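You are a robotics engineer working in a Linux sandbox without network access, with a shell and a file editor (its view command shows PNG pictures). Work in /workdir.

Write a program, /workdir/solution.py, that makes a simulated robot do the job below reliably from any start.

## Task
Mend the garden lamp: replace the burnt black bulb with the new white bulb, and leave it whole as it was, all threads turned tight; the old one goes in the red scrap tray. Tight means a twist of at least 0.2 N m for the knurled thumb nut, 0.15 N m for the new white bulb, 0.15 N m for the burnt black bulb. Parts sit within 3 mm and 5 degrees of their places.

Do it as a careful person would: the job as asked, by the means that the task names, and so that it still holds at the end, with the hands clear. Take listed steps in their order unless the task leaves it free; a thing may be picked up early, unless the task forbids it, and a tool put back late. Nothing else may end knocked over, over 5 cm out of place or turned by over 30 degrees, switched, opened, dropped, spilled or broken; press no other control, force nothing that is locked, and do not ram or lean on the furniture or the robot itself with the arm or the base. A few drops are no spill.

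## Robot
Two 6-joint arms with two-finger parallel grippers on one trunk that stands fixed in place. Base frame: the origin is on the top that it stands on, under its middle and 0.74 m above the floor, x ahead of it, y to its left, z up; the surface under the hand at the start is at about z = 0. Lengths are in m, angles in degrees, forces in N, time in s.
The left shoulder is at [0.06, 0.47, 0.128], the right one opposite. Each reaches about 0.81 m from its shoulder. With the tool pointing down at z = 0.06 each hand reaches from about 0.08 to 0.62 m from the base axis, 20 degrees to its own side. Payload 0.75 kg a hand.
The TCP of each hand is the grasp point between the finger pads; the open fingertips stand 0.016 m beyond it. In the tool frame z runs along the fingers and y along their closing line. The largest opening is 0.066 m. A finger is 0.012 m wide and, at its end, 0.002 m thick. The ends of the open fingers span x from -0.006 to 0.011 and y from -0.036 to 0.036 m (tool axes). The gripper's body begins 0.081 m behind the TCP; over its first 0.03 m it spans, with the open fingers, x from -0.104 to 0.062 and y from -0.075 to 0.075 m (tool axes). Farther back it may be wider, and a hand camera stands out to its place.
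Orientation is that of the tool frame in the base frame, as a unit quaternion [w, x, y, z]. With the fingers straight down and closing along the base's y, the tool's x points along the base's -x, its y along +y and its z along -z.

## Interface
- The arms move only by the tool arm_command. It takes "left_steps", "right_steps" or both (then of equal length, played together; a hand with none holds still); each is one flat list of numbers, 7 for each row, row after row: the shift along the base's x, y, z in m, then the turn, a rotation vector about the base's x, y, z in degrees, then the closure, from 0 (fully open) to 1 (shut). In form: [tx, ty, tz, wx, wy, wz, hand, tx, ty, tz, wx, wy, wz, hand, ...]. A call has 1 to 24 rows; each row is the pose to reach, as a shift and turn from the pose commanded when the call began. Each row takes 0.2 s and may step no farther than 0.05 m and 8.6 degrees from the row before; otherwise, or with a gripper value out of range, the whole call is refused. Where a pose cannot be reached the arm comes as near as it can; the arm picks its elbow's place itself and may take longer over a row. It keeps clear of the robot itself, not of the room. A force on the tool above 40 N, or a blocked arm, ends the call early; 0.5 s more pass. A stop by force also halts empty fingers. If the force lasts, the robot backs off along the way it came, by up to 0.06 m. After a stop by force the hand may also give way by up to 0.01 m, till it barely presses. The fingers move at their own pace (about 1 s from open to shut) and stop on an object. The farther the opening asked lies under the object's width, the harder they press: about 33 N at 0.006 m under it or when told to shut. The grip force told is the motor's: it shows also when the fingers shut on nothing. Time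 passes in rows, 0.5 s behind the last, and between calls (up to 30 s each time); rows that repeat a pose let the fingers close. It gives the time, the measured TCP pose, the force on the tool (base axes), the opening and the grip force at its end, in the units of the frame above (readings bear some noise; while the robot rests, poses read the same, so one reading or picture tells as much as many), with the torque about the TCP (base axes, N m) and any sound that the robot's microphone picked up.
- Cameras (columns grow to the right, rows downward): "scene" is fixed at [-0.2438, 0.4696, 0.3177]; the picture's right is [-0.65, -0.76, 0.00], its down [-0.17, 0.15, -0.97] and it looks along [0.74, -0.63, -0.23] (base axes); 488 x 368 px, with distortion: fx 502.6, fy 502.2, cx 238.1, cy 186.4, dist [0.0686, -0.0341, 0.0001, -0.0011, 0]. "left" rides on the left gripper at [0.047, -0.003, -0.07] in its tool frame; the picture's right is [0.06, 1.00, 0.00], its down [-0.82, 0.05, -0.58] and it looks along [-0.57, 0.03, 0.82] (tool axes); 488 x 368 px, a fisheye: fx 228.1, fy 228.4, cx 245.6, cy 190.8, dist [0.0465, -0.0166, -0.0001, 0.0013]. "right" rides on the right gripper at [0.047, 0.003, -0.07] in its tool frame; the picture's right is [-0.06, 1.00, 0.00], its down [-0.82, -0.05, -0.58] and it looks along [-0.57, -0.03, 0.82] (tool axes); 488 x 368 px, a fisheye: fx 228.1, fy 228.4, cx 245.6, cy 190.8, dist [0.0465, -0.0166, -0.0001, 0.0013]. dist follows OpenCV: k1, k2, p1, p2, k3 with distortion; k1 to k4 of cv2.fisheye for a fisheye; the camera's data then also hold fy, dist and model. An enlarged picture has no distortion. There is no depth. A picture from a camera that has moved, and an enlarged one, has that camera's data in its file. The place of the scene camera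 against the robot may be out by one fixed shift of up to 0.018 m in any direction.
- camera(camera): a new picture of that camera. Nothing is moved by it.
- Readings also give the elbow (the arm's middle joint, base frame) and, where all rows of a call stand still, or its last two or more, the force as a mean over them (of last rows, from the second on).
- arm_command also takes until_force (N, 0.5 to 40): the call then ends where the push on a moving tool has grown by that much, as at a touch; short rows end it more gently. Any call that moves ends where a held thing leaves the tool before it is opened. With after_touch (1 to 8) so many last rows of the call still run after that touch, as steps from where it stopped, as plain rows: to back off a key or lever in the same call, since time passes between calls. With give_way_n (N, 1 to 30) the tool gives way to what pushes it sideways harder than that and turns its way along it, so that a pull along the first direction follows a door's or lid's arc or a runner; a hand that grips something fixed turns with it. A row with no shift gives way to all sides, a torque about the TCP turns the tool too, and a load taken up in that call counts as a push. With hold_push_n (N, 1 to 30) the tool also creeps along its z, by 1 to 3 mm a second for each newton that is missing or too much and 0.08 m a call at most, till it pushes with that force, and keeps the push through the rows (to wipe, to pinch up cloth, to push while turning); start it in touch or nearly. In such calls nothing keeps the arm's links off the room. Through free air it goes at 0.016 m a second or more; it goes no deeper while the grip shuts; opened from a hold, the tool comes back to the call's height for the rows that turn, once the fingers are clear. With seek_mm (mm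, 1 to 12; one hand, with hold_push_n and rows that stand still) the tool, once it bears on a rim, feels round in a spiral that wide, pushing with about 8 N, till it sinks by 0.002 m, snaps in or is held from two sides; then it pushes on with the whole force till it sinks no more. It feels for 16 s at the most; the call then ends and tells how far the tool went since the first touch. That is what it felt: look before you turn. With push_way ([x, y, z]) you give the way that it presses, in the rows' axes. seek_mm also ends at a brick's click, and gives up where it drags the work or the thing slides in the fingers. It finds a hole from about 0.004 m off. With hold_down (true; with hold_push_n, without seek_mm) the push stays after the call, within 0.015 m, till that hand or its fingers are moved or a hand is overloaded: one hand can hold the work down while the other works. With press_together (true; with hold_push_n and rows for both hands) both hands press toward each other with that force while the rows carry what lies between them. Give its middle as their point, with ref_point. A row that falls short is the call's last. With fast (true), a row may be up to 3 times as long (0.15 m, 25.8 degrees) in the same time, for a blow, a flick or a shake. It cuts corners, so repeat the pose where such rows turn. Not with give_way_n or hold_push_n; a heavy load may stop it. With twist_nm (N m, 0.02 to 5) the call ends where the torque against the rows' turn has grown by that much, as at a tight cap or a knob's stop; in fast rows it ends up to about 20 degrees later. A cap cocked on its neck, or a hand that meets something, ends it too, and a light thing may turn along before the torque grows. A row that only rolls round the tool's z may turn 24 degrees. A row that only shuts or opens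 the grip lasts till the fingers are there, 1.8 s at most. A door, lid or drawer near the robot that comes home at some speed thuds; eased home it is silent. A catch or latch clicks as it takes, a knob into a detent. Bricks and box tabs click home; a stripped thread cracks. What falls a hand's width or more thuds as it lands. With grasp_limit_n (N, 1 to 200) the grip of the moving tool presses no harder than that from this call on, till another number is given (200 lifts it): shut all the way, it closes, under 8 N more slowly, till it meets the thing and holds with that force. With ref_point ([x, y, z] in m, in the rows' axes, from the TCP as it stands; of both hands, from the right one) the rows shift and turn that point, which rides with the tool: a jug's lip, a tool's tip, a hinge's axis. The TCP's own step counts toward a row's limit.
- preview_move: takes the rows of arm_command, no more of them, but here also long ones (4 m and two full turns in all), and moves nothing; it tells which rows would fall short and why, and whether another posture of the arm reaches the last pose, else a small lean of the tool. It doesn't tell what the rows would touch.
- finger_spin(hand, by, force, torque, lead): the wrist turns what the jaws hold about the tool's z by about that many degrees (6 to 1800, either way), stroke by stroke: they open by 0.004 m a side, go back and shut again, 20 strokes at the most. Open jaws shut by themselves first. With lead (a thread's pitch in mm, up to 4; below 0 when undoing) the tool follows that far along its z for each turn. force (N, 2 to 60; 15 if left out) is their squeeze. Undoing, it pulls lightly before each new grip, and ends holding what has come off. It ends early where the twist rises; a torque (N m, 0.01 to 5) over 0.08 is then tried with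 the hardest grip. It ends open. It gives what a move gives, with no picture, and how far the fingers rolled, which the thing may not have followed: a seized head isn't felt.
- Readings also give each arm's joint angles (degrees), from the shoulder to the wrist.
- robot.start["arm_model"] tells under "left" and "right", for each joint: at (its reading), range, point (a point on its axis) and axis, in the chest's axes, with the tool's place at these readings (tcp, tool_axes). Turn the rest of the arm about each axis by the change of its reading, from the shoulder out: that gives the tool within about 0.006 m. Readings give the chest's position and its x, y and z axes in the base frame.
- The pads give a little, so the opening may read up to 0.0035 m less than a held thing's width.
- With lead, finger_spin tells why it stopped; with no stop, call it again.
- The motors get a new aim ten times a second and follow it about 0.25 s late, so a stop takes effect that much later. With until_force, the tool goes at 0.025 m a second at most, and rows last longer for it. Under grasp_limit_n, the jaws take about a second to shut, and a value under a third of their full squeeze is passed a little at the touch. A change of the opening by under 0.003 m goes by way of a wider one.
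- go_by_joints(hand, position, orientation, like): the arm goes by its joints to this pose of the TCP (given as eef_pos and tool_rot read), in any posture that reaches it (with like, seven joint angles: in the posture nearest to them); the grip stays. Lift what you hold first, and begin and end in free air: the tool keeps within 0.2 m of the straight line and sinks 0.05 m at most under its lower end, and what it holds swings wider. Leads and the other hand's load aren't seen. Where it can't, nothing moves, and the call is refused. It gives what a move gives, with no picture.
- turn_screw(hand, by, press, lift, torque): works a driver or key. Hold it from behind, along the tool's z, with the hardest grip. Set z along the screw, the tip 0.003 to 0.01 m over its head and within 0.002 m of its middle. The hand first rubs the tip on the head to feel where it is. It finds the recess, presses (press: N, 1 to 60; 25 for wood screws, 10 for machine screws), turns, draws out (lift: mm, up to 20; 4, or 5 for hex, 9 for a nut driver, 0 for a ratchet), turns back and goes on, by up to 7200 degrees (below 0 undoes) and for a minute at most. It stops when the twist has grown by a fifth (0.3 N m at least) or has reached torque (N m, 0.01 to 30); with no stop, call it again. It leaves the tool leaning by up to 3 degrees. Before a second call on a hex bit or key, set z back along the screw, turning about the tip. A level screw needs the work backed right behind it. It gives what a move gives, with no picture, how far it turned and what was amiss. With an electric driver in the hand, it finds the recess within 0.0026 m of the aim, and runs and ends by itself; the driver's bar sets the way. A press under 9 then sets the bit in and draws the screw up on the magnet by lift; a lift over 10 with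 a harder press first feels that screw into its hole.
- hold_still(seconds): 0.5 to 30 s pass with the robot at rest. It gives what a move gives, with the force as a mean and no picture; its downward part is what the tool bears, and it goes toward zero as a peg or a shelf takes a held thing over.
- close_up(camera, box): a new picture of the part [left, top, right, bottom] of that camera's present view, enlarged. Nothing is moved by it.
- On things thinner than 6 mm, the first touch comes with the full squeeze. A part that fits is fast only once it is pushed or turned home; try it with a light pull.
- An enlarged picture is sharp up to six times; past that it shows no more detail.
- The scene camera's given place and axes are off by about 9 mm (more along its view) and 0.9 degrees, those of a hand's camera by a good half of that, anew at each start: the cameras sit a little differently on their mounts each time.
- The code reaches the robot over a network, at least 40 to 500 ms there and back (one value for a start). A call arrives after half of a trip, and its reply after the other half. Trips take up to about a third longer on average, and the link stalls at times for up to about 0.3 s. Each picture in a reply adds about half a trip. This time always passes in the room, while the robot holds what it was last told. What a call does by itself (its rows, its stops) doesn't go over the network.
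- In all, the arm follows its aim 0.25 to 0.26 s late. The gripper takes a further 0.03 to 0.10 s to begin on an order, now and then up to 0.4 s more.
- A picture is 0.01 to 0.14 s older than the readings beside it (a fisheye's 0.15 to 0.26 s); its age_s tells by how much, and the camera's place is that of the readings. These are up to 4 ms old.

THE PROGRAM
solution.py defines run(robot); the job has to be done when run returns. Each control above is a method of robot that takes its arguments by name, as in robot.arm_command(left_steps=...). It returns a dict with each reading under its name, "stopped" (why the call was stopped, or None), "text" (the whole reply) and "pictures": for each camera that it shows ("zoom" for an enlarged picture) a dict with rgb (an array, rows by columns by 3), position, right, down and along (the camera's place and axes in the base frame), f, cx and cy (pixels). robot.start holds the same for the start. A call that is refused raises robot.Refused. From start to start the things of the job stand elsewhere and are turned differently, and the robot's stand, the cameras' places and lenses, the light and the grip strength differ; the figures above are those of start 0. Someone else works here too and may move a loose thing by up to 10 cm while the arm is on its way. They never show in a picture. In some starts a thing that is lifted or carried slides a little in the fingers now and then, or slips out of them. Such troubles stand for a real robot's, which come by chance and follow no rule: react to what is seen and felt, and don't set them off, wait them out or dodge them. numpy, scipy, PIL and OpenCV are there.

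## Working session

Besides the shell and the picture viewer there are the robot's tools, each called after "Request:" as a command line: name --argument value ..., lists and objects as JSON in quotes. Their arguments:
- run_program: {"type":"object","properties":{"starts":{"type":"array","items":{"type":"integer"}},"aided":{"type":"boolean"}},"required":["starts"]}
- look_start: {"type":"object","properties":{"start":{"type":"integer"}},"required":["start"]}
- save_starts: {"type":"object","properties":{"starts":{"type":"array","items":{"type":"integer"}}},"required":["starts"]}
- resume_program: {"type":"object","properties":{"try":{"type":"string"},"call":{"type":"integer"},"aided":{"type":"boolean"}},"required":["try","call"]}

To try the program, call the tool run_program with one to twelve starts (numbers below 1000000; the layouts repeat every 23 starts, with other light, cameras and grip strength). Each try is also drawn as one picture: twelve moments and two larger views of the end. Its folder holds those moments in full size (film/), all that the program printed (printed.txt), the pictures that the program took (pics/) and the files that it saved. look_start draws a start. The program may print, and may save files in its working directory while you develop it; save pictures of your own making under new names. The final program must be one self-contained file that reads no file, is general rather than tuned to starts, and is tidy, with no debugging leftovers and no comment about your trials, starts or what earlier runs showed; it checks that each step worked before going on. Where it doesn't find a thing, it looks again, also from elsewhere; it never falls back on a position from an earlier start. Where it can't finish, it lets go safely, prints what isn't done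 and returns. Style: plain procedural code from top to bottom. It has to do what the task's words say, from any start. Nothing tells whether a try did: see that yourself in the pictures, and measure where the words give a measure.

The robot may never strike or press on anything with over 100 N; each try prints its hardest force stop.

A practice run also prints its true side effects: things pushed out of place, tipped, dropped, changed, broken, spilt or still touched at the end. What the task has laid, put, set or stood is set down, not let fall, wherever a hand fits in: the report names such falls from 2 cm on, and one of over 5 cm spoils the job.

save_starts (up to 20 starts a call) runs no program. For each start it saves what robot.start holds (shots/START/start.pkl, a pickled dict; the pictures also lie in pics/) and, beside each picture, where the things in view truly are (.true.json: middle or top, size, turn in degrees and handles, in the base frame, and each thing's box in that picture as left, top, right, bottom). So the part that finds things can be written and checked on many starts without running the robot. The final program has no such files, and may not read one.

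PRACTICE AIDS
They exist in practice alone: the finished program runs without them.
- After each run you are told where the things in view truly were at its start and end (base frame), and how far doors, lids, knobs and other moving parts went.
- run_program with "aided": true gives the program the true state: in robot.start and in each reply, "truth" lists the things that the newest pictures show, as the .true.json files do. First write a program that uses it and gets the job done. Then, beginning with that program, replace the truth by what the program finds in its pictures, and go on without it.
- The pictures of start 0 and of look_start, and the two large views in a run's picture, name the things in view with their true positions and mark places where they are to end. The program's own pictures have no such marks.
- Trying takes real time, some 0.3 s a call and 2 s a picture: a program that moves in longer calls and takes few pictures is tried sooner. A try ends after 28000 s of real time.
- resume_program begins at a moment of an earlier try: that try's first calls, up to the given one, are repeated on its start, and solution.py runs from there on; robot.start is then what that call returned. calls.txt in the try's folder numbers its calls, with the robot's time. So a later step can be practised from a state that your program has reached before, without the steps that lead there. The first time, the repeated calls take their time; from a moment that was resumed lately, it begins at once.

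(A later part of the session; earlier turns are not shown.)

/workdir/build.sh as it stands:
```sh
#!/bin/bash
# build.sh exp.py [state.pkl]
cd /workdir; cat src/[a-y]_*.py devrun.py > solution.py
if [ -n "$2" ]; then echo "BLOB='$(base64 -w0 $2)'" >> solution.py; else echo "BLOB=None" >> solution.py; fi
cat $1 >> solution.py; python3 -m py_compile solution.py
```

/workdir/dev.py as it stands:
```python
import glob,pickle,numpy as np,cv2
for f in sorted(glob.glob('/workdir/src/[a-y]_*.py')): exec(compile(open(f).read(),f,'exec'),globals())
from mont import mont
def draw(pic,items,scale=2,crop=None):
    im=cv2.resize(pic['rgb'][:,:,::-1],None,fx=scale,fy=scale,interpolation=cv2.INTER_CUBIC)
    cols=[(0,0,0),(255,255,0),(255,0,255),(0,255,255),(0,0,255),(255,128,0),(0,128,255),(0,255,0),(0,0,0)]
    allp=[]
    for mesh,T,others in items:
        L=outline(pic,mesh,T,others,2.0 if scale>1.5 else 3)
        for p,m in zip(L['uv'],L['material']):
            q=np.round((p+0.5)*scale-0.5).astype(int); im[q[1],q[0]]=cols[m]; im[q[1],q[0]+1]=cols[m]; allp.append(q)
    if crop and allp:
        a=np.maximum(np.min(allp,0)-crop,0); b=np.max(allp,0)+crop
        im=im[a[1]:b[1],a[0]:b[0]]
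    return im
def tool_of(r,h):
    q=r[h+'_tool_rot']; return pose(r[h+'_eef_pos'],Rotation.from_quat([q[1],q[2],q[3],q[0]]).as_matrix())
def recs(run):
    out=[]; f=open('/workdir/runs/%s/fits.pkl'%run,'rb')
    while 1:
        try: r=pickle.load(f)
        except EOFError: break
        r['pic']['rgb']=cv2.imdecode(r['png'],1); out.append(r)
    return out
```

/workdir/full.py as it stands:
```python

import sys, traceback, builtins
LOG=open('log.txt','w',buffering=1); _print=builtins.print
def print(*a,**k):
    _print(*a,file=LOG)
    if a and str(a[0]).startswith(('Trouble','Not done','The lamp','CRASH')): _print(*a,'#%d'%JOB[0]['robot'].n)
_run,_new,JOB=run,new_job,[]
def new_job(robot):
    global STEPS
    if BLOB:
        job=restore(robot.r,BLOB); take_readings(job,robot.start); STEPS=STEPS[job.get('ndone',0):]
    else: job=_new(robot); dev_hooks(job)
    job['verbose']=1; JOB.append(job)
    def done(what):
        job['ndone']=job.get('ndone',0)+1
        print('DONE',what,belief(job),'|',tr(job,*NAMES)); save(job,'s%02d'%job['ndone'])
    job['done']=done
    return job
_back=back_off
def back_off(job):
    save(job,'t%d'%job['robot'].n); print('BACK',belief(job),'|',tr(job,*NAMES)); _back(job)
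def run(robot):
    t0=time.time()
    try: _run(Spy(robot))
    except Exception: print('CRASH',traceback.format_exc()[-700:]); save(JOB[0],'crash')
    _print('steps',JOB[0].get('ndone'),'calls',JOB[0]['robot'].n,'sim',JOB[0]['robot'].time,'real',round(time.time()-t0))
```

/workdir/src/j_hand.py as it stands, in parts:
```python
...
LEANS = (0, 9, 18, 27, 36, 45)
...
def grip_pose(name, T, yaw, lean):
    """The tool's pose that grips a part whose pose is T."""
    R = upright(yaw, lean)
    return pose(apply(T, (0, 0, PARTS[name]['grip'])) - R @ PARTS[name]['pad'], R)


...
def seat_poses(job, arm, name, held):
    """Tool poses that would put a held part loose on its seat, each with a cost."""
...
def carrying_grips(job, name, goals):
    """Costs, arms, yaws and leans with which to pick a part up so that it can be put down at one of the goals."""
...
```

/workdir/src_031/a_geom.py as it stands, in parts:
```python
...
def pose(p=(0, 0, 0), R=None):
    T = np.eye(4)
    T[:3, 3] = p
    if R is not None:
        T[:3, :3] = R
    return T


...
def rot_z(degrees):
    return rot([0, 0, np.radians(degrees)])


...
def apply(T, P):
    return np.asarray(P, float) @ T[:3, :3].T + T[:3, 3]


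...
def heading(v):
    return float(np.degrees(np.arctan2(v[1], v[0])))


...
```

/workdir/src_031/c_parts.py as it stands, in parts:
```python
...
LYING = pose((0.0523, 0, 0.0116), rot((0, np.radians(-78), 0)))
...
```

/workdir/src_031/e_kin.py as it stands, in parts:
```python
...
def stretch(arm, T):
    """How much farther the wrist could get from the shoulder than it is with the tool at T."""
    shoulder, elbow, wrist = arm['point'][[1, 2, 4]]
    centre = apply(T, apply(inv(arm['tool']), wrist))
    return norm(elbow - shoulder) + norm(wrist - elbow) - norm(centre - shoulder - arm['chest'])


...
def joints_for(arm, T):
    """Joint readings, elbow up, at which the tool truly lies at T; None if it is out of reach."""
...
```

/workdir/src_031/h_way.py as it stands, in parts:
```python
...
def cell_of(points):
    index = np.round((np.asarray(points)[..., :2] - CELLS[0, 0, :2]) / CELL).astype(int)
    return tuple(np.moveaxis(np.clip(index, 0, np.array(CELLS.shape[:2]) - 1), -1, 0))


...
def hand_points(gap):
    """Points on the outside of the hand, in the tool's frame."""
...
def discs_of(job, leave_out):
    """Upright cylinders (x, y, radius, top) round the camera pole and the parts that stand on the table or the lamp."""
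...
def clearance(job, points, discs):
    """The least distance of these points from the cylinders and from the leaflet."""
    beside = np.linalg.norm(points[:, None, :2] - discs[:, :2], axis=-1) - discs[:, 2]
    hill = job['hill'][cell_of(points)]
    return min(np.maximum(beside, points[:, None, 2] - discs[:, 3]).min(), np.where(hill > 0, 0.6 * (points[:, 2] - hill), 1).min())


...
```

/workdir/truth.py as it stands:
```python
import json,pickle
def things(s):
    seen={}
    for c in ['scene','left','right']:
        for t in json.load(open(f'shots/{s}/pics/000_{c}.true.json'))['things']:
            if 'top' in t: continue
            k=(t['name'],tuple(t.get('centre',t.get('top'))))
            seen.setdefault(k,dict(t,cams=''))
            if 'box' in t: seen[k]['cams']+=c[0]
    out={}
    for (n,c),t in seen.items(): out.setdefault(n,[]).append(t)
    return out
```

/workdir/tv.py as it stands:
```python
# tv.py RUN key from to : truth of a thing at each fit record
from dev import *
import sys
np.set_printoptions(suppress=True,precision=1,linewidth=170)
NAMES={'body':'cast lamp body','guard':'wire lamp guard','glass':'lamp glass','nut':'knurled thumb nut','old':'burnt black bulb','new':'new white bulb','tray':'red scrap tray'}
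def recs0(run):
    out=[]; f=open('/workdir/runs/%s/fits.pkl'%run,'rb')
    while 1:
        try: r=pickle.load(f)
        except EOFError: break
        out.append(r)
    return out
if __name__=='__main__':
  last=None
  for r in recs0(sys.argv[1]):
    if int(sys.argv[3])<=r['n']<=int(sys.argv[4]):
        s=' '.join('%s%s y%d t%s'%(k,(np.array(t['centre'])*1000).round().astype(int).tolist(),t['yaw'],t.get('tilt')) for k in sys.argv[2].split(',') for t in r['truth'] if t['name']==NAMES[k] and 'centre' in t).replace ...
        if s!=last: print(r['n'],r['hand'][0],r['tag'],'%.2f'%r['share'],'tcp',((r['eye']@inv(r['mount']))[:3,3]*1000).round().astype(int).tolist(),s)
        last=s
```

```bash
cd /workdir && (timeout 500 python3 t15.py | cut -c1-110 > o1.txt &  timeout 500 python3 t21.py 031_start8 031_start1 031_start21 031_start4 031_start16 > o2.txt; wait); cat o1.txt o2.txt
```

```text
0 ta:r0w47 ca:r0 tb:r0w27 cb:r0 guard:r0 glass:r0 tb:r0w94 old:r0 new:r0 [ 365. -108.] [157.  60.] 3.7
1 ta:r0w47 ca:r0 tb:l0w47 cb:l0 guard:l9 glass:r0 tb:l0w94 old:r0 new:r9 [232. -12.] [405.  -7.] 6.8
2 ta:r0w47 ca:r0 tb:l0w47 cb:l0 guard:l27 glass:r0 tb:r0w94 old:r0 new:r0 [228. -82.] [362. -50.] 5.5
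3 ta:r0w47 ca:r0 tb:r0w47 cb:r0 guard:r0 glass:r0 tb:r0w94 old:r0 new:r9 [261. -99.] [251.  77.] 5.0
4 ta:r0w47 ca:r0 tb:l0w47 cb:l0 guard:r0 glass:r0 tb:r0w94 old:r0 new:l27 [308. -96.] [487.  94.] 3.9
5 ta:r0w47 ca:r0 tb:l0w47 cb:l0 guard:r18 glass:r0 tb:r0w94 old:r0 new:l0 [307.  -5.] [258. 205.] 7.8
6 ta:r0w47 ca:r0 tb:r0w47 cb:r0 guard:r0 glass:r0 tb:r0w94 old:r0 new:l27 [ 311. -131.] [458. 140.] 4.0
7 ta:r0w47 ca:r0 tb:r0w47 cb:r0 guard:r0 glass:r0 tb:r0w94 old:r0 new:r0 [ 364. -106.] [240.  20.] 3.7
8 ta:r0w47 ca:r0 tb:r0w25 cb:r0 guard:r0 glass:r0 tb:r0w94 old:r0 new:l27 [325. -97.] [410.  97.] 4.1
9 ta:r0w47 ca:r0 tb:r0w30 cb:r0 guard:r0 glass:r0 tb:r0w94 old:r0 new:r0 [ 300. -106.] [162.  -5.] 3.9
10 ta:r0w47 ca:r0 tb:l0w47 cb:l0 guard:r0 glass:r0 tb:r0w94 old:r0 new:l18 [321. -83.] [256. 126.] 4.1
11 ta:r0w47 ca:r0 tb:l0w47 cb:l0 guard:r9 glass:r0 tb:r0w94 old:r0 new:l9 [346. -34.] [248. 129.] 4.9
12 ta:r0w47 ca:r0 tb:r0w32 cb:r0 guard:r0 glass:r0 tb:r0w94 old:r0 new:l18 [315. -78.] [408.  90.] 4.0
13 ta:r0w47 ca:r0 tb:r0w47 cb:r0 guard:r0 glass:r0 tb:r0w94 old:r0 new:r0 [ 349. -119.] [202. -46.] 3.6
14 ta:r0w47 ca:r0 tb:l0w47 cb:l0 guard:r0 glass:r0 tb:r0w94 old:r0 new:r9 [271. -81.] [410. -27.] 4.0
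15 ta:r0w47 ca:r0 tb:l0w47 cb:l0 guard:r0 glass:r0 tb:r0w94 old:r0 new:l9 [216. -88.] [344. 100.] 4.2
16 ta:r0w47 ca:r0 tb:r0w47 cb:r0 guard:r0 glass:r0 tb:r0w94 old:r0 new:r0 [360. -88.] [175.  69.] 3.9
17 ta:r0w47 ca:r0 tb:l0w47 cb:l0 guard:r0 glass:r0 tb:r0w94 old:l0 new:l0 [155. -61.] [402.  91.] 5.9
18 ta:r0w47 ca:r0 tb:l0w47 cb:l0 guard:l0 glass:l0 tb:l0w94 old:r0 new:r9 [186.  67.] [329. -82.] 5.7
19 ta:r0w47 ca:r0 tb:l0w47 cb:l0 guard:l18 glass:l9 tb:l0w94 old:r9 new:l9 [372.   5.] [409. 209.] 5.7
20 ta:r0w47 ca:r0 tb:l0w47 cb:l0 guard:r0 glass:r0 tb:r0w94 old:r0 new:l9 [230. -40.] [432.  29.] 5.6
21 ta:r0w47 ca:r0 tb:l0w47 cb:l0 guard:r0 glass:r0 tb:r0w94 old:r0 new:l18 [309. -72.] [451.  82.] 4.3
22 ta:r0w47 ca:r0 tb:l0w47 cb:r0 guard:r9 glass:r0 tb:r0w94 old:r0 new:l9 [314. -27.] [496. 167.] 5.4
031_start8 [416.  95.] ['11r36', '18r36>7l0>9l36', '9r36', '14l27>9l0>9l36', '17l36>14l0>9l36', 'infl0>infl0'] 9
031_start1 [408.8  -4.6] ['infl0>infl0', '10l36', '28l0>15l18>9l36', '26r0>11r9>9r36', '9l36', '9l36'] 3
031_start21 [436.5  67.9] ['9r36', '10r36', '11r36', '9l36', '9l36', 'infl0>infl0'] 1
031_start4 [490.9  98.4] ['infl0>infl0', '36l18>13l18>9l36', '36r18>13l36>9l36', 'infl0>infl0', '12l27', '12l27'] 2
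031_start16 [168.   70.1] ['9l36', '20r9>8l0>8r36', '9l36', '9l36', '10l36', '9l36'] 4
```

```bash
cd /workdir && cat > t24.py <<'EOF'
from tv import *
import time
rng=np.random.default_rng(0)
for run in sys.argv[1:]:
    n,job=pickle.load(open('runs/%s/state_s06.pkl'%run,'rb')); p=job['parts'].pop('new bulb')[1][:2,3]; out=[]; t0=time.time()
    f='fallen new bulb'
    def seats(job,arm,_,held): return seat_poses(job,arm,'new bulb',held@LYING)
    for k in range(6):
        while 1:
            a=rng.uniform(0,360); T=pose((*p,0))@pose(rot_z(a)[:,0]*rng.uniform(.05,.11),rot_z(a+180+rng.normal()*60)); job['parts'].pop(f,None)
            P=apply(T,[(0,0,0.01),(.04,0,0.01)])
            if clearance(job,P,discs_of(job,[]))>0.023 and job['mat'][cell_of(P)].all(): break
        job['parts'][f]='table',T
        o=min(carrying_grips(job,f,handy_poses),key=lambda o:o[0])
        if o[0]==np.inf:
            print(run,T[:2,3]*1000,heading(T[:3,0]))
            for arm in job['arms'].values():
                for a in (0,180):
                    s=''
                    for lean in LEANS:
                        G=grip_pose(f,T,heading(T[:3,0])+a,lean); pts=apply(G,hand_points(.058))
                        s+=' [%d sp%.0f %s room%.0f z%.0f]'%(lean,stretch(arm,G)*1000,'q' if joints_for(arm,G) is not None else '-',clearance(job,pts,discs_of(job,[f,'tray']))*1000,pts[:,2].min()*1000)
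                    print('   ',arm['hand'],a,s)
EOF
timeout 500 python3 t24.py 031_start8 031_start1 031_start21 031_start4
```

```text
031_start8 [480.1 158.5] -114.16741625457581
    left 0  [0 sp73 q room-2 z12] [9 sp80 q room-2 z12] [18 sp85 q room-8 z12] [27 sp89 q room-14 z12] [36 sp91 q room-19 z13] [45 sp92 q room-14 z14]
    left 180  [0 sp74 q room-2 z12] [9 sp67 q room-2 z12] [18 sp59 q room-2 z12] [27 sp50 q room-2 z12] [36 sp42 q room-2 z13] [45 sp33 q room-1 z14]
    right 0  [0 sp-155 - room-2 z12] [9 sp-186 - room-2 z12] [18 sp-216 - room-8 z12] [27 sp-244 - room-14 z12] [36 sp-270 - room-19 z13] [45 sp-293 - room-14 z14]
    right 180  [0 sp-158 - room-2 z12] [9 sp-126 - room-2 z12] [18 sp-95 - room-2 z12] [27 sp-64 - room-2 z12] [36 sp-35 - room-2 z13] [45 sp-10 - room-1 z14]
031_start1 [354.1 -53. ] -3.071314827977089
    left 0  [0 sp-3 - room-11 z12] [9 sp14 q room-12 z12] [18 sp30 q room-16 z12] [27 sp44 q room-19 z12] [36 sp57 q room-18 z13] [45 sp67 q room-14 z14]
    left 180  [0 sp-2 - room-11 z12] [9 sp-19 - room-12 z12] [18 sp-36 - room-16 z12] [27 sp-53 - room-19 z12] [36 sp-69 - room-18 z13] [45 sp-83 - room-15 z14]
    right 0  [0 sp86 q room-11 z12] [9 sp102 q room-12 z12] [18 sp118 q room-16 z12] [27 sp132 q room-19 z12] [36 sp144 q room-18 z13] [45 sp154 q room-14 z14]
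    right 180  [0 sp87 q room-11 z12] [9 sp70 q room-12 z12] [18 sp53 q room-16 z12] [27 sp36 q room-19 z12] [36 sp20 q room-18 z13] [45 sp5 q room-15 z14]
031_start21 [543.4  64.6] -125.66225882844205
    left 0  [0 sp-33 - room-19 z12] [9 sp-31 - room-26 z12] [18 sp-30 - room9 z12] [27 sp-29 - room3 z12] [36 sp-30 - room-6 z13] [45 sp-32 - room49 z14]
    left 180  [0 sp-33 - room-28 z12] [9 sp-35 - room-21 z12] [18 sp-39 - room-23 z12] [27 sp-43 - room-26 z12] [36 sp-48 - room-20 z13] [45 sp-53 - room-41 z14]
    right 0  [0 sp-121 - room-19 z12] [9 sp-152 - room-26 z12] [18 sp-182 - room9 z12] [27 sp-210 - room3 z12] [36 sp-236 - room-6 z13] [45 sp-259 - room49 z14]
    right 180  [0 sp-123 - room-28 z12] [9 sp-91 - room-21 z12] [18 sp-59 - room-23 z12] [27 sp-28 - room-26 z12] [36 sp1 - room-20 z13] [45 sp27 q room-41 z14]
031_start4 [494.8  18.6] 104.0935358617328
    left 0  [0 sp-27 - room-30 z12] [9 sp-55 - room-34 z12] [18 sp-81 - room-42 z12] [27 sp-106 - room-50 z12] [36 sp-129 - room-59 z13] [45 sp-150 - room-69 z14]
    left 180  [0 sp-29 - room-24 z12] [9 sp-2 - room-23 z12] [18 sp26 q room-30 z12] [27 sp52 q room-30 z12] [36 sp76 q room-30 z13] [45 sp98 q room-29 z14]
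    right 0  [0 sp-56 - room-30 z12] [9 sp-39 - room-34 z12] [18 sp-22 - room-42 z12] [27 sp-6 - room-50 z12] [36 sp8 q room-59 z13] [45 sp19 q room-69 z14]
    right 180  [0 sp-55 - room-24 z12] [9 sp-73 - room-23 z12] [18 sp-91 - room-30 z12] [27 sp-108 - room-30 z12] [36 sp-125 - room-30 z13] [45 sp-140 - room-29 z14]
031_start4 [592.3 107.8] 159.32711895657715
    left 0  [0 sp-44 - room-74 z12] [9 sp-75 - room-90 z12] [18 sp-104 - room-107 z12] [27 sp-132 - room-125 z12] [36 sp-157 - room-133 z13] [45 sp-179 - room-142 z14]
    left 180  [0 sp-46 - room-97 z12] [9 sp-15 - room-84 z12] [18 sp16 q room-67 z12] [27 sp46 q room-42 z12] [36 sp74 q room-25 z13] [45 sp100 q room-16 z14]
    right 0  [0 sp-186 - room-74 z12] [9 sp-198 - room-90 z12] [18 sp-210 - room-107 z12] [27 sp-222 - room-125 z12] [36 sp-234 - room-133 z13] [45 sp-245 - room-142 z14]
    right 180  [0 sp-186 - room-97 z12] [9 sp-175 - room-84 z12] [18 sp-164 - room-67 z12] [27 sp-154 - room-42 z12] [36 sp-146 - room-25 z13] [45 sp-139 - room-16 z14]
```

```bash
cd /workdir && ./build.sh full.py
```

```text
(no output)
```

Request:
run_program --starts '[8,23,29,30,35,42,32,33,36,38,40,41]' --aided true

```text
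start 8: the program ran to its end; ended at 1487 s after 759 calls; force stops 0; side effects: none; picture: runs/032_start8/film.png
truly, at the start (base frame, m): cast lamp body middle [0.331, -0.1, 0.024], turned -121.0 degrees; lamp glass middle [0.325, -0.097, 0.064], turned -121.0 degrees; wire lamp guard middle [0.325, -0.097, 0.078], turned -121.0 degrees; new white bulb middle [0.41, 0.097, 0.038], turned -38.0 degrees; knurled thumb nut middle [0.36, -0.041, 0.04], turned -121.0 degrees; knurled thumb nut middle [0.291, -0.154, 0.04], turned -121.0 degrees; burnt black bulb middle [0.325, -0.097, 0.059], turned -121.0 degrees; red scrap tray top [0.32, -0.37, 0.004], turned -90.0 degrees; red scrap tray middle [0.32, -0.37, 0.015], turned -90.0 degrees; bulb block middle [0.33, 0.145, 0.014], turned -90.0 degrees; leaflet middle [0.605, -0.034, 0.133], turned -89.0 degrees; blue cartridge fuse middle [0.38, 0.322, 0.03], turned -90.0 degrees; green cartridge fuse middle [0.38, 0.363, 0.03], turned -90.0 degrees; porcelain screw cap middle [0.293, 0.393, 0.019], turned -90.0 degrees
truly, at the end (base frame, m): cast lamp body middle [0.329, -0.101, 0.024], turned -122.0 degrees; lamp glass middle [0.323, -0.099, 0.064], turned -123.0 degrees; wire lamp guard middle [0.323, -0.1, 0.078], turned -122.0 degrees; new white bulb middle [0.323, -0.098, 0.059], turned 79.0 degrees; knurled thumb nut middle [0.358, -0.043, 0.041], turned 140.0 degrees; knurled thumb nut middle [0.288, -0.155, 0.04], turned -3.0 degrees; burnt black bulb middle [0.317, -0.382, 0.023], turned 150.0 degrees; red scrap tray top [0.32, -0.37, 0.004], turned -90.0 degrees; red scrap tray middle [0.32, -0.37, 0.015], turned -90.0 degrees; bulb block middle [0.33, 0.145, 0.014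], turned -90.0 degrees
The lamp is mended. #759
steps 15 calls 759 sim 1486.6 real 2179

start 23: the program ran to its end; ended at 1053 s after 573 calls; force stops 0; side effects: none; picture: runs/032_start23/film.png
truly, at the start (base frame, m): cast lamp body middle [0.371, -0.11, 0.024], turned -123.0 degrees; lamp glass middle [0.365, -0.108, 0.064], turned -123.0 degrees; wire lamp guard middle [0.365, -0.108, 0.078], turned -123.0 degrees; new white bulb middle [0.157, 0.06, 0.038], turned -25.0 degrees; knurled thumb nut middle [0.401, -0.052, 0.04], turned -123.0 degrees; knurled thumb nut middle [0.329, -0.163, 0.04], turned -123.0 degrees; burnt black bulb middle [0.365, -0.108, 0.059], turned -123.0 degrees; red scrap tray top [0.32, -0.32, 0.004], turned -90.0 degrees; bulb block middle [0.33, 0.195, 0.014], turned -90.0 degrees; red scrap tray middle [0.32, -0.32, 0.015], turned -90.0 degrees; leaflet middle [0.583, 0.012, 0.133], turned -92.0 degrees; blue cartridge fuse middle [0.38, 0.372, 0.03], turned -90.0 degrees; green cartridge fuse middle [0.38, 0.413, 0.03], turned -90.0 degrees
truly, at the end (base frame, m): cast lamp body middle [0.37, -0.111, 0.024], turned -122.0 degrees; lamp glass middle [0.13, -0.165, 0.043], turned -99.0 degrees; wire lamp guard middle [0.523, -0.412, 0.049], turned -113.0 degrees; new white bulb middle [0.364, -0.108, 0.059], turned 31.0 degrees; knurled thumb nut middle [0.221, -0.057, 0.008], turned 143.0 degrees; knurled thumb nut middle [0.241, -0.175, 0.008], turned -140.0 degrees; burnt black bulb middle [0.322, -0.317, 0.023], turned 161.0 degrees; red scrap tray top [0.32, -0.32, 0.004], turned -90.0 degrees; red scrap tray middle [0.32, -0.32, 0.015], turned -90.0 degrees; bulb block middle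 [0.33, 0.195, 0.014], turned -90.0 degrees; grey wash tub middle [0.195, -0.805, 0.023], turned -90.0 degrees
Trouble while trying to put the new bulb in: the new bulb has fallen #353
Trouble while trying to put the glass on: the right hand is not over its goal #494
Trouble while trying to put the glass on: the right hand is not over its goal #506
Trouble while trying to put the glass on: the right hand is not over its goal #518
Trouble while trying to put the glass on: the right hand is not over its goal #529
Trouble while trying to put the glass on: the right hand is not over its goal #560
Not done: put the glass on; put the guard on; put the nut a on; put the nut b on; tighten the nut b; tighten the nut a; take the hands away #573
steps 9 calls 573 sim 1052.5 real 1595

start 29: the program ran to its end; ended at 1259 s after 740 calls; force stops 0; side effects: none; picture: runs/032_start29/film.png
truly, at the start (base frame, m): cast lamp body middle [0.318, -0.13, 0.024], turned -88.0 degrees; lamp glass middle [0.311, -0.131, 0.064], turned -88.0 degrees; wire lamp guard middle [0.311, -0.131, 0.078], turned -88.0 degrees; new white bulb middle [0.458, 0.14, 0.038], turned 96.0 degrees; knurled thumb nut middle [0.309, -0.065, 0.04], turned -88.0 degrees; knurled thumb nut middle [0.313, -0.197, 0.04], turned -88.0 degrees; burnt black bulb middle [0.311, -0.131, 0.059], turned -88.0 degrees; red scrap tray top [0.32, -0.32, 0.004], turned -90.0 degrees; grey cartridge fuse middle [0.38, 0.454, 0.03], turned -90.0 degrees; yellow cartridge fuse middle [0.38, 0.495, 0.03], turned -90.0 degrees; green cartridge fuse middle [0.38, 0.413, 0.03], turned -90.0 degrees; red cartridge fuse middle [0.38, 0.536, 0.03], turned -90.0 degrees; fuse rack middle [0.38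, 0.454, 0.015], turned -90.0 degrees; blue cartridge fuse middle [0.38, 0.372, 0.03], turned -90.0 degrees; porcelain screw cap middle [0.293, 0.443, 0.019], turned -90.0 degrees; porcelain screw cap middle [0.293, 0.511, 0.019], turned -90.0 degrees
truly, at the end (base frame, m): cast lamp body middle [0.314, -0.131, 0.024], turned -87.0 degrees; lamp glass middle [0.307, -0.133, 0.064], turned -84.0 degrees; wire lamp guard middle [0.307, -0.131, 0.078], turned -88.0 degrees; new white bulb middle [0.307, -0.132, 0.059], turned -152.0 degrees; knurled thumb nut middle [0.304, -0.066, 0.04], turned -52.0 degrees; knurled thumb nut middle [0.31, -0.198, 0.041], turned -86.0 degrees; burnt black bulb middle [0.321, -0.326, 0.023], turned 50.0 degrees; red scrap tray top [0.32, -0.32, 0.004], turned -90.0 degrees; porcelain screw cap middle [0.293, 0.443, 0.019], turned -90.0 degrees; porcelain screw cap middle [0.225, 0.477, 0.019], turned -90.0 degrees; porcelain screw cap middle [0.293, 0.511, 0.019], turned -90.0 degrees; grey cartridge fuse middle [0.38, 0.454, 0.03], turned -90.0 degrees; green cartridge fuse middle [0.38, 0.413, 0.03], turned -90.0 degrees; yellow cartridge fuse middle [0.38, 0.495, 0.03], turned -90.0 degrees; porcelain screw cap middle [0.225, 0.545, 0.019], turned -90.0 degrees; blue cartridge fuse middle [0.38, 0.372, 0.03], turned -90.0 degrees
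Trouble while trying to take the nut b off: the right arm was stopped on its way #175
Trouble while trying to take the nut b off: the nut b has left the hand #180
The lamp is mended. #740
steps 15 calls 740 sim 1258.5 real 1982

start 30: the program ran to its end; ended at 1354 s after 736 calls; force stops 0; side effects: none; picture: runs/032_start30/film.png
truly, at the start (base frame, m): cast lamp body middle [0.37, -0.106, 0.024], turned -94.0 degrees; lamp glass middle [0.364, -0.106, 0.064], turned -94.0 degrees; wire lamp guard middle [0.364, -0.106, 0.078], turned -94.0 degrees; new white bulb middle [0.24, 0.02, 0.038], turned 35.0 degrees; knurled thumb nut middle [0.369, -0.04, 0.04], turned -94.0 degrees; knurled thumb nut middle [0.359, -0.172, 0.04], turned -94.0 degrees; burnt black bulb middle [0.364, -0.106, 0.059], turned -94.0 degrees; red scrap tray top [0.32, -0.37, 0.004], turned -90.0 degrees; bulb block middle [0.33, 0.145, 0.014], turned -90.0 degrees; red scrap tray middle [0.32, -0.37, 0.015], turned -90.0 degrees; leaflet middle [0.583, -0.217, 0.133], turned -78.0 degrees; blue cartridge fuse middle [0.38, 0.322, 0.03], turned -90.0 degrees; green cartridge fuse middle [0.38, 0.363, 0.03], turned -90.0 degrees; porcelain screw cap middle [0.293, 0.393, 0.019], turned -90.0 degrees; grey cartridge fuse middle [0.38, 0.404, 0.03], turned -90.0 degrees; fuse rack middle [0.38, 0.404, 0.015], turned -90.0 degrees
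truly, at the end (base frame, m): cast lamp body middle [0.364, -0.108, 0.024], turned -56.0 degrees; lamp glass middle [0.359, -0.113, 0.064], turned -57.0 degrees; wire lamp guard middle [0.358, -0.112, 0.078], turned -56.0 degrees; new white bulb middle [0.359, -0.112, 0.059], turned 174.0 degrees; knurled thumb nut middle [0.322, -0.058, 0.04], turned 171.0 degrees; knurled thumb nut middle [0.396, -0.167, 0.041], turned 12.0 degrees; burnt black bulb middle [0.308, -0.356, 0.023], turned -123.0 degrees; red scrap tray top [0.325, -0.364, 0.004], turned -91.0 degrees; porcelain screw cap middle [0.293, 0.461, 0.019], turned -90.0 degrees; porcelain screw cap middle [0.225, 0.427, 0.019], turned -90.0 degrees; porcelain screw cap middle [0.293, 0.393, 0.019], turned -90.0 degrees; porcelain screw cap middle [0.225, 0.495, 0.019], turned -90.0 degrees; yellow cartridge fuse middle [0.38, 0.445, 0.03], turned -90.0 degrees; grey cartridge fuse middle [0.38, 0.404, 0.03], turned -90.0 degrees; red cartridge fuse middle [0.38, 0.486, 0.03], turned -90.0 degrees; red scrap tray middle [0.325, -0.364, 0.015], turned -91.0 degrees
The lamp is mended. #736
steps 15 calls 736 sim 1354.3 real 2070

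start 35: the program ran to its end; ended at 1117 s after 607 calls; force stops 0; side effects: none; picture: runs/032_start35/film.png
truly, at the start (base frame, m): cast lamp body middle [0.32, -0.082, 0.024], turned -136.0 degrees; lamp glass middle [0.315, -0.078, 0.064], turned -136.0 degrees; wire lamp guard middle [0.315, -0.078, 0.078], turned -136.0 degrees; new white bulb middle [0.408, 0.09, 0.038], turned -37.0 degrees; knurled thumb nut middle [0.362, -0.033, 0.04], turned -136.0 degrees; knurled thumb nut middle [0.267, -0.124, 0.04], turned -136.0 degrees; burnt black bulb middle [0.315, -0.078, 0.059], turned -136.0 degrees; red scrap tray top [0.32, -0.32, 0.004], turned -90.0 degrees; red scrap tray middle [0.32, -0.32, 0.015], turned -90.0 degrees; bulb block middle [0.33, 0.195, 0.014], turned -90.0 degrees; leaflet middle [0.627, 0.02, 0.133], turned -91.0 degrees; blue cartridge fuse middle [0.38, 0.372, 0.03], turned -90.0 degrees; green cartridge fuse middle [0.38, 0.413, 0.03], turned -90.0 degrees
truly, at the end (base frame, m): cast lamp body middle [0.32, -0.086, 0.024], turned -139.0 degrees; lamp glass middle [0.168, -0.02, 0.043], turned -86.0 degrees; wire lamp guard middle [0.534, -0.416, 0.049], turned 127.0 degrees; new white bulb middle [0.315, -0.082, 0.059], turned 128.0 degrees; knurled thumb nut middle [0.18, -0.133, 0.008], turned 176.0 degrees; burnt black bulb middle [0.312, -0.337, 0.023], turned 0.0 degrees; red scrap tray top [0.32, -0.32, 0.004], turned -90.0 degrees; porcelain screw cap middle [0.293, 0.443, 0.019], turned -90.0 degrees; porcelain screw cap middle [0.225, 0.477, 0.019], turned -90.0 degrees; grey cartridge fuse middle [0.38, 0.454, 0.03], turned -90.0 degrees; green cartridge fuse middle [0.38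, 0.413, 0.03], turned -90.0 degrees; blue cartridge fuse middle [0.38, 0.372, 0.03], turned -90.0 degrees; fuse rack middle [0.38, 0.454, 0.015], turned -90.0 degrees; red scrap tray middle [0.32, -0.32, 0.015], turned -90.0 degrees; bulb block middle [0.33, 0.195, 0.014], turned -90.0 degrees; grey wash tub middle [0.195, -0.805, 0.023], turned -90.0 degrees
Trouble while trying to put the glass on: the right hand is not over its goal #484
Trouble while trying to put the glass on: the right hand is not over its goal #512
Trouble while trying to put the glass on: the right hand is not over its goal #539
Trouble while trying to put the glass on: the right hand is not over its goal #567
Trouble while trying to put the glass on: the right hand is not over its goal #594
Not done: put the glass on; put the guard on; put the nut a on; put the nut b on; tighten the nut b; tighten the nut a; take the hands away #607
steps 9 calls 607 sim 1117.1 real 1688

start 42: the program ran to its end; ended at 1257 s after 810 calls; force stops 0; side effects: none; picture: runs/032_start42/film.png
truly, at the start (base frame, m): cast lamp body middle [0.376, 0.0, 0.024], turned -154.0 degrees; lamp glass middle [0.372, 0.005, 0.064], turned -154.0 degrees; wire lamp guard middle [0.372, 0.005, 0.078], turned -154.0 degrees; new white bulb middle [0.409, 0.209, 0.038], turned 33.0 degrees; knurled thumb nut middle [0.431, 0.034, 0.04], turned -154.0 degrees; knurled thumb nut middle [0.313, -0.024, 0.04], turned -154.0 degrees; burnt black bulb middle [0.372, 0.005, 0.059], turned -154.0 degrees; red scrap tray top [0.32, -0.32, 0.004], turned -90.0 degrees; bulb block middle [0.33, 0.195, 0.014], turned -90.0 degrees; red scrap tray middle [0.32, -0.32, 0.015], turned -90.0 degrees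; blue cartridge fuse middle [0.38, 0.372, 0.03], turned -90.0 degrees; leaflet middle [0.617, -0.159, 0.133], turned -93.0 degrees; green cartridge fuse middle [0.38, 0.413, 0.03], turned -90.0 degrees; porcelain screw cap middle [0.293, 0.443, 0.019], turned -90.0 degrees; grey cartridge fuse middle [0.38, 0.454, 0.03], turned -90.0 degrees; fuse rack middle [0.38, 0.454, 0.015], turned -90.0 degrees
truly, at the end (base frame, m): cast lamp body middle [0.364, 0.017, 0.024], turned -160.0 degrees; lamp glass middle [0.36, 0.022, 0.064], turned -159.0 degrees; wire lamp guard middle [0.36, 0.022, 0.078], turned -160.0 degrees; new white bulb middle [0.361, 0.023, 0.059], turned 172.0 degrees; knurled thumb nut middle [0.423, 0.046, 0.041], turned 143.0 degrees; knurled thumb nut middle [0.299, 0.0, 0.04], turned -96.0 degrees; burnt black bulb middle [0.312, -0.329, 0.023], turned 155.0 degrees; red scrap tray top [0.32, -0.32, 0.004], turned -90.0 degrees; porcelain screw cap middle [0.293, 0.443, 0.019], turned -90.0 degrees; porcelain screw cap middle [0.225, 0.477, 0.019], turned -90.0 degrees; porcelain screw cap middle [0.293, 0.511, 0.019], turned -90.0 degrees; grey cartridge fuse middle [0.38, 0.454, 0.03], turned -90.0 degrees; green cartridge fuse middle [0.38, 0.413, 0.03], turned -90.0 degrees; yellow cartridge fuse middle [0.38, 0.495, 0.03], turned -90.0 degrees; porcelain screw cap middle [0.225, 0.545, 0.019], turned -90.0 degrees; blue cartridge fuse middle [0.38, 0.372, 0.03], turned -90.0 degrees
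The lamp is mended. #810
steps 15 calls 810 sim 1257.0 real 1999

start 32: the program ran to its end; ended at 1306 s after 766 calls; force stops 0; side effects: none; picture: runs/032_start32/film.png
truly, at the start (base frame, m): cast lamp body middle [0.307, -0.108, 0.024], turned -113.0 degrees; lamp glass middle [0.3, -0.106, 0.064], turned -113.0 degrees; wire lamp guard middle [0.3, -0.106, 0.078], turned -113.0 degrees; new white bulb middle [0.162, -0.005, 0.038], turned -98.0 degrees; knurled thumb nut middle [0.326, -0.045, 0.04], turned -113.0 degrees; knurled thumb nut middle [0.274, -0.167, 0.04], turned -113.0 degrees; burnt black bulb middle [0.3, -0.106, 0.059], turned -113.0 degrees; red scrap tray top [0.32, -0.37, 0.004], turned -90.0 degrees; red cartridge fuse middle [0.38, 0.486, 0.03], turned -90.0 degrees; yellow cartridge fuse middle [0.38, 0.445, 0.03], turned -90.0 degrees; grey cartridge fuse middle [0.38, 0.404, 0.03], turned -90.0 degrees; green cartridge fuse middle [0.38, 0.363, 0.03], turned -90.0 degrees; fuse rack middle [0.38, 0.404, 0.015], turned -90.0 degrees; porcelain screw cap middle [0.293, 0.461, 0.019], turned -90.0 degrees; porcelain screw cap middle [0.293, 0.393, 0.019], turned -90.0 degrees; blue cartridge fuse middle [0.38, 0.322, 0.03], turned -90.0 degrees
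truly, at the end (base frame, m): cast lamp body middle [0.304, -0.109, 0.024], turned -112.0 degrees; lamp glass middle [0.297, -0.108, 0.064], turned -112.0 degrees; wire lamp guard middle [0.298, -0.108, 0.078], turned -112.0 degrees; new white bulb middle [0.298, -0.107, 0.059], turned 64.0 degrees; knurled thumb nut middle [0.323, -0.046, 0.041], turned 117.0 degrees; knurled thumb nut middle [0.273, -0.168, 0.04], turned 108.0 degrees; burnt black bulb middle [0.314, -0.381, 0.023], turned 142.0 degrees; red scrap tray top [0.32, -0.37, 0.004], turned -90.0 degrees; porcelain screw cap middle [0.293, 0.461, 0.019], turned -90.0 degrees; porcelain screw cap middle [0.225, 0.427, 0.019], turned -90.0 degrees; porcelain screw cap middle [0.293, 0.393, 0.019], turned -90.0 degrees; porcelain screw cap middle [0.225, 0.495, 0.019], turned -90.0 degrees; yellow cartridge fuse middle [0.38, 0.445, 0.03], turned -90.0 degrees; grey cartridge fuse middle [0.38, 0.404, 0.03], turned -90.0 degrees; red cartridge fuse middle [0.38, 0.486, 0.03], turned -90.0 degrees; red scrap tray middle [0.32, -0.37, 0.015], turned -90.0 degrees
The lamp is mended. #766
steps 15 calls 766 sim 1305.5 real 2024

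start 33: the program ran to its end; ended at 1251 s after 775 calls; force stops 0; side effects: none; picture: runs/032_start33/film.png
truly, at the start (base frame, m): cast lamp body middle [0.327, -0.083, 0.024], turned -93.0 degrees; lamp glass middle [0.321, -0.083, 0.064], turned -93.0 degrees; wire lamp guard middle [0.321, -0.083, 0.078], turned -93.0 degrees; new white bulb middle [0.256, 0.126, 0.038], turned 98.0 degrees; knurled thumb nut middle [0.325, -0.017, 0.04], turned -93.0 degrees; knurled thumb nut middle [0.317, -0.149, 0.04], turned -93.0 degrees; burnt black bulb middle [0.321, -0.083, 0.059], turned -93.0 degrees; red scrap tray top [0.32, -0.27, 0.004], turned -90.0 degrees; red scrap tray middle [0.32, -0.27, 0.015], turned -90.0 degrees; bulb block middle [0.33, 0.245, 0.014], turned -90.0 degrees; leaflet middle [0.613, 0.101, 0.133], turned -91.0 degrees
truly, at the end (base frame, m): cast lamp body middle [0.323, -0.087, 0.024], turned -97.0 degrees; lamp glass middle [0.316, -0.088, 0.064], turned -99.0 degrees; wire lamp guard middle [0.316, -0.086, 0.078], turned -97.0 degrees; new white bulb middle [0.317, -0.087, 0.059], turned -117.0 degrees; knurled thumb nut middle [0.325, -0.022, 0.04], turned 131.0 degrees; knurled thumb nut middle [0.308, -0.153, 0.041], turned -88.0 degrees; burnt black bulb middle [0.315, -0.284, 0.023], turned 162.0 degrees; red scrap tray top [0.32, -0.27, 0.004], turned -90.0 degrees; porcelain screw cap middle [0.293, 0.493, 0.019], turned -90.0 degrees; porcelain screw cap middle [0.225, 0.527, 0.019], turned -90.0 degrees; blue cartridge fuse middle [0.38, 0.422, 0.03], turned -90.0 degrees; green cartridge fuse middle [0.38, 0.463, 0.03], turned -90.0 degrees; grey cartridge fuse middle [0.38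, 0.504, 0.03], turned -90.0 degrees; porcelain screw cap middle [0.293, 0.561, 0.019], turned -90.0 degrees; yellow cartridge fuse middle [0.38, 0.545, 0.03], turned -90.0 degrees; fuse rack middle [0.38, 0.504, 0.015], turned -90.0 degrees
The lamp is mended. #775
steps 15 calls 775 sim 1251.2 real 1983

start 36: the program ran to its end; ended at 1351 s after 764 calls; force stops 0; side effects: none; picture: runs/032_start36/film.png
truly, at the start (base frame, m): cast lamp body middle [0.355, -0.116, 0.024], turned -71.0 degrees; lamp glass middle [0.349, -0.119, 0.064], turned -71.0 degrees; wire lamp guard middle [0.349, -0.119, 0.078], turned -71.0 degrees; new white bulb middle [0.202, -0.046, 0.038], turned 9.0 degrees; knurled thumb nut middle [0.327, -0.057, 0.04], turned -71.0 degrees; knurled thumb nut middle [0.371, -0.182, 0.04], turned -71.0 degrees; burnt black bulb middle [0.349, -0.119, 0.059], turned -71.0 degrees; red scrap tray top [0.32, -0.32, 0.004], turned -90.0 degrees; bulb block middle [0.33, 0.195, 0.014], turned -90.0 degrees; red scrap tray middle [0.32, -0.32, 0.015], turned -90.0 degrees; leaflet middle [0.576, -0.182, 0.133], turned -96.0 degrees; blue cartridge fuse middle [0.38, 0.372, 0.03], turned -90.0 degrees; green cartridge fuse middle [0.38, 0.413, 0.03], turned -90.0 degrees
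truly, at the end (base frame, m): cast lamp body middle [0.349, -0.12, 0.024], turned -24.0 degrees; lamp glass middle [0.348, -0.127, 0.064], turned -30.0 degrees; wire lamp guard middle [0.347, -0.126, 0.078], turned -24.0 degrees; new white bulb middle [0.348, -0.126, 0.059], turned -121.0 degrees; knurled thumb nut middle [0.287, -0.1, 0.04], turned 142.0 degrees; knurled thumb nut middle [0.408, -0.153, 0.041], turned -167.0 degrees; burnt black bulb middle [0.31, -0.333, 0.023], turned 87.0 degrees; red scrap tray top [0.32, -0.32, 0.004], turned -90.0 degrees; porcelain screw cap middle [0.293, 0.443, 0.019], turned -90.0 degrees; porcelain screw cap middle [0.225, 0.477, 0.019], turned -90.0 degrees; porcelain screw cap middle [0.293, 0.511, 0.019], turned -90.0 degrees; grey cartridge fuse middle [0.38, 0.454, 0.03], turned -90.0 degrees; green cartridge fuse middle [0.38, 0.413, 0.03], turned -90.0 degrees; yellow cartridge fuse middle [0.38, 0.495, 0.03], turned -90.0 degrees; blue cartridge fuse middle [0.38, 0.372, 0.03], turned -90.0 degrees; porcelain screw cap middle [0.225, 0.545, 0.019], turned -90.0 degrees
Trouble while trying to put the new bulb in: the new bulb has fallen #366
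The lamp is mended. #764
steps 15 calls 764 sim 1351.1 real 2079

start 38: the program ran to its end; ended at 1425 s after 750 calls; force stops 0; side effects: none; picture: runs/032_start38/film.png
truly, at the start (base frame, m): cast lamp body middle [0.222, -0.085, 0.024], turned -70.0 degrees; lamp glass middle [0.216, -0.088, 0.064], turned -70.0 degrees; wire lamp guard middle [0.216, -0.088, 0.078], turned -70.0 degrees; new white bulb middle [0.344, 0.1, 0.038], turned 24.0 degrees; knurled thumb nut middle [0.193, -0.026, 0.04], turned -70.0 degrees; knurled thumb nut middle [0.238, -0.15, 0.04], turned -70.0 degrees; burnt black bulb middle [0.216, -0.088, 0.059], turned -70.0 degrees; red scrap tray top [0.32, -0.27, 0.004], turned -90.0 degrees; bulb block middle [0.33, 0.245, 0.014], turned -90.0 degrees; leaflet middle [0.583, 0.056, 0.133], turned -99.0 degrees; red scrap tray middle [0.32, -0.27, 0.015], turned -90.0 degrees
truly, at the end (base frame, m): cast lamp body middle [0.218, -0.09, 0.024], turned -75.0 degrees; lamp glass middle [0.211, -0.093, 0.064], turned -75.0 degrees; wire lamp guard middle [0.211, -0.092, 0.078], turned -75.0 degrees; new white bulb middle [0.212, -0.093, 0.059], turned 163.0 degrees; knurled thumb nut middle [0.195, -0.029, 0.04], turned 43.0 degrees; knurled thumb nut middle [0.229, -0.156, 0.041], turned 170.0 degrees; burnt black bulb middle [0.318, -0.291, 0.023], turned 161.0 degrees; red scrap tray top [0.32, -0.27, 0.004], turned -90.0 degrees; porcelain screw cap middle [0.293, 0.493, 0.019], turned -90.0 degrees; blue cartridge fuse middle [0.38, 0.422, 0.03], turned -90.0 degrees; green cartridge fuse middle [0.38, 0.463, 0.03], turned -90.0 degrees; grey cartridge fuse middle [0.38, 0.504, 0.03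], turned -90.0 degrees; porcelain screw cap middle [0.293, 0.561, 0.019], turned -90.0 degrees; yellow cartridge fuse middle [0.38, 0.545, 0.03], turned -90.0 degrees; fuse rack middle [0.38, 0.504, 0.015], turned -90.0 degrees; porcelain screw cap middle [0.225, 0.595, 0.019], turned -90.0 degrees
The lamp is mended. #750
steps 15 calls 750 sim 1424.3 real 2119

start 40: the program ran to its end; ended at 1107 s after 643 calls; force stops 0; side effects: none; picture: runs/032_start40/film.png
truly, at the start (base frame, m): cast lamp body middle [0.162, -0.06, 0.024], turned -86.0 degrees; lamp glass middle [0.155, -0.061, 0.064], turned -86.0 degrees; wire lamp guard middle [0.155, -0.061, 0.078], turned -86.0 degrees; new white bulb middle [0.402, 0.091, 0.038], turned 101.0 degrees; knurled thumb nut middle [0.151, 0.005, 0.04], turned -86.0 degrees; knurled thumb nut middle [0.16, -0.127, 0.04], turned -86.0 degrees; burnt black bulb middle [0.155, -0.061, 0.059], turned -86.0 degrees; red scrap tray top [0.414, -0.081, 0.004], turned 0.0 degrees; red scrap tray middle [0.414, -0.081, 0.015], turned 0.0 degrees; bulb block middle [0.33, 0.195, 0.014], turned -90.0 degrees; leaflet middle [0.606, -0.094, 0.133], turned -88.0 degrees; blue cartridge fuse middle [0.38, 0.372, 0.03], turned -90.0 degrees; green cartridge fuse middle [0.38, 0.413, 0.03], turned -90.0 degrees
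truly, at the end (base frame, m): cast lamp body middle [0.16, -0.063, 0.024], turned -19.0 degrees; lamp glass middle [0.158, -0.07, 0.064], turned -16.0 degrees; wire lamp guard middle [0.159, -0.069, 0.078], turned -19.0 degrees; new white bulb middle [0.158, -0.069, 0.059], turned -20.0 degrees; knurled thumb nut middle [0.24, 0.047, 0.008], turned 99.0 degrees; knurled thumb nut middle [0.221, -0.09, 0.042], turned 148.0 degrees; burnt black bulb middle [0.403, -0.077, 0.023], turned 78.0 degrees; red scrap tray top [0.414, -0.081, 0.004], turned 0.0 degrees; bulb block middle [0.33, 0.195, 0.014], turned -90.0 degrees; grey wash tub middle [0.195, -0.805, 0.023], turned -90.0 degrees; red scrap tray middle [0.414, -0.081, 0.015], turned 0.0 degrees
Trouble while trying to put the nut b on: no arm can carry the nut b #639
Trouble while trying to put the nut b on: no arm can carry the nut b #640
Trouble while trying to put the nut b on: no arm can carry the nut b #640
Trouble while trying to put the nut b on: no arm can carry the nut b #640
Trouble while trying to put the nut b on: no arm can carry the nut b #640
Not done: put the nut b on; tighten the nut b; tighten the nut a; take the hands away #643
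steps 12 calls 643 sim 1106.6 real 1608

start 41: the program ran to its end; ended at 1345 s after 784 calls; force stops 0; side effects: none; picture: runs/032_start41/film.png
truly, at the start (base frame, m): cast lamp body middle [0.193, 0.066, 0.024], turned -110.0 degrees; lamp glass middle [0.186, 0.067, 0.064], turned -110.0 degrees; wire lamp guard middle [0.186, 0.067, 0.078], turned -110.0 degrees; new white bulb middle [0.329, -0.082, 0.038], turned -63.0 degrees; knurled thumb nut middle [0.209, 0.129, 0.04], turned -110.0 degrees; knurled thumb nut middle [0.163, 0.005, 0.04], turned -110.0 degrees; burnt black bulb middle [0.186, 0.067, 0.059], turned -110.0 degrees; red scrap tray top [0.32, -0.32, 0.004], turned -90.0 degrees; bulb block middle [0.33, 0.195, 0.014], turned -90.0 degrees; blue cartridge fuse middle [0.38, 0.372, 0.03], turned -90.0 degrees; leaflet middle [0.528, -0.033, 0.133], turned -95.0 degrees; green cartridge fuse middle [0.38, 0.413, 0.03], turned -90.0 degrees; red scrap tray middle [0.32, -0.32, 0.015], turned -90.0 degrees; grey cartridge fuse middle [0.38, 0.454, 0.03], turned -90.0 degrees; porcelain screw cap middle [0.293, 0.443, 0.019], turned -90.0 degrees; fuse rack middle [0.38, 0.454, 0.015], turned -90.0 degrees
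truly, at the end (base frame, m): cast lamp body middle [0.184, 0.073, 0.024], turned 0.0 degrees; lamp glass middle [0.185, 0.067, 0.064], turned 180.0 degrees; wire lamp guard middle [0.184, 0.066, 0.078], turned -180.0 degrees; new white bulb middle [0.185, 0.066, 0.059], turned 129.0 degrees; knurled thumb nut middle [0.251, 0.067, 0.041], turned 8.0 degrees; knurled thumb nut middle [0.119, 0.066, 0.04], turned 170.0 degrees; burnt black bulb middle [0.314, -0.311, 0.023], turned -117.0 degrees; red scrap tray top [0.32, -0.32, 0.004], turned -90.0 degrees; red scrap tray middle [0.32, -0.32, 0.015], turned -90.0 degrees; bulb block middle [0.33, 0.195, 0.014], turned -90.0 degrees; grey wash tub middle [0.195, -0.805, 0.023], turned -90.0 degrees
The lamp is mended. #784
steps 15 calls 784 sim 1345.0 real 2027
```

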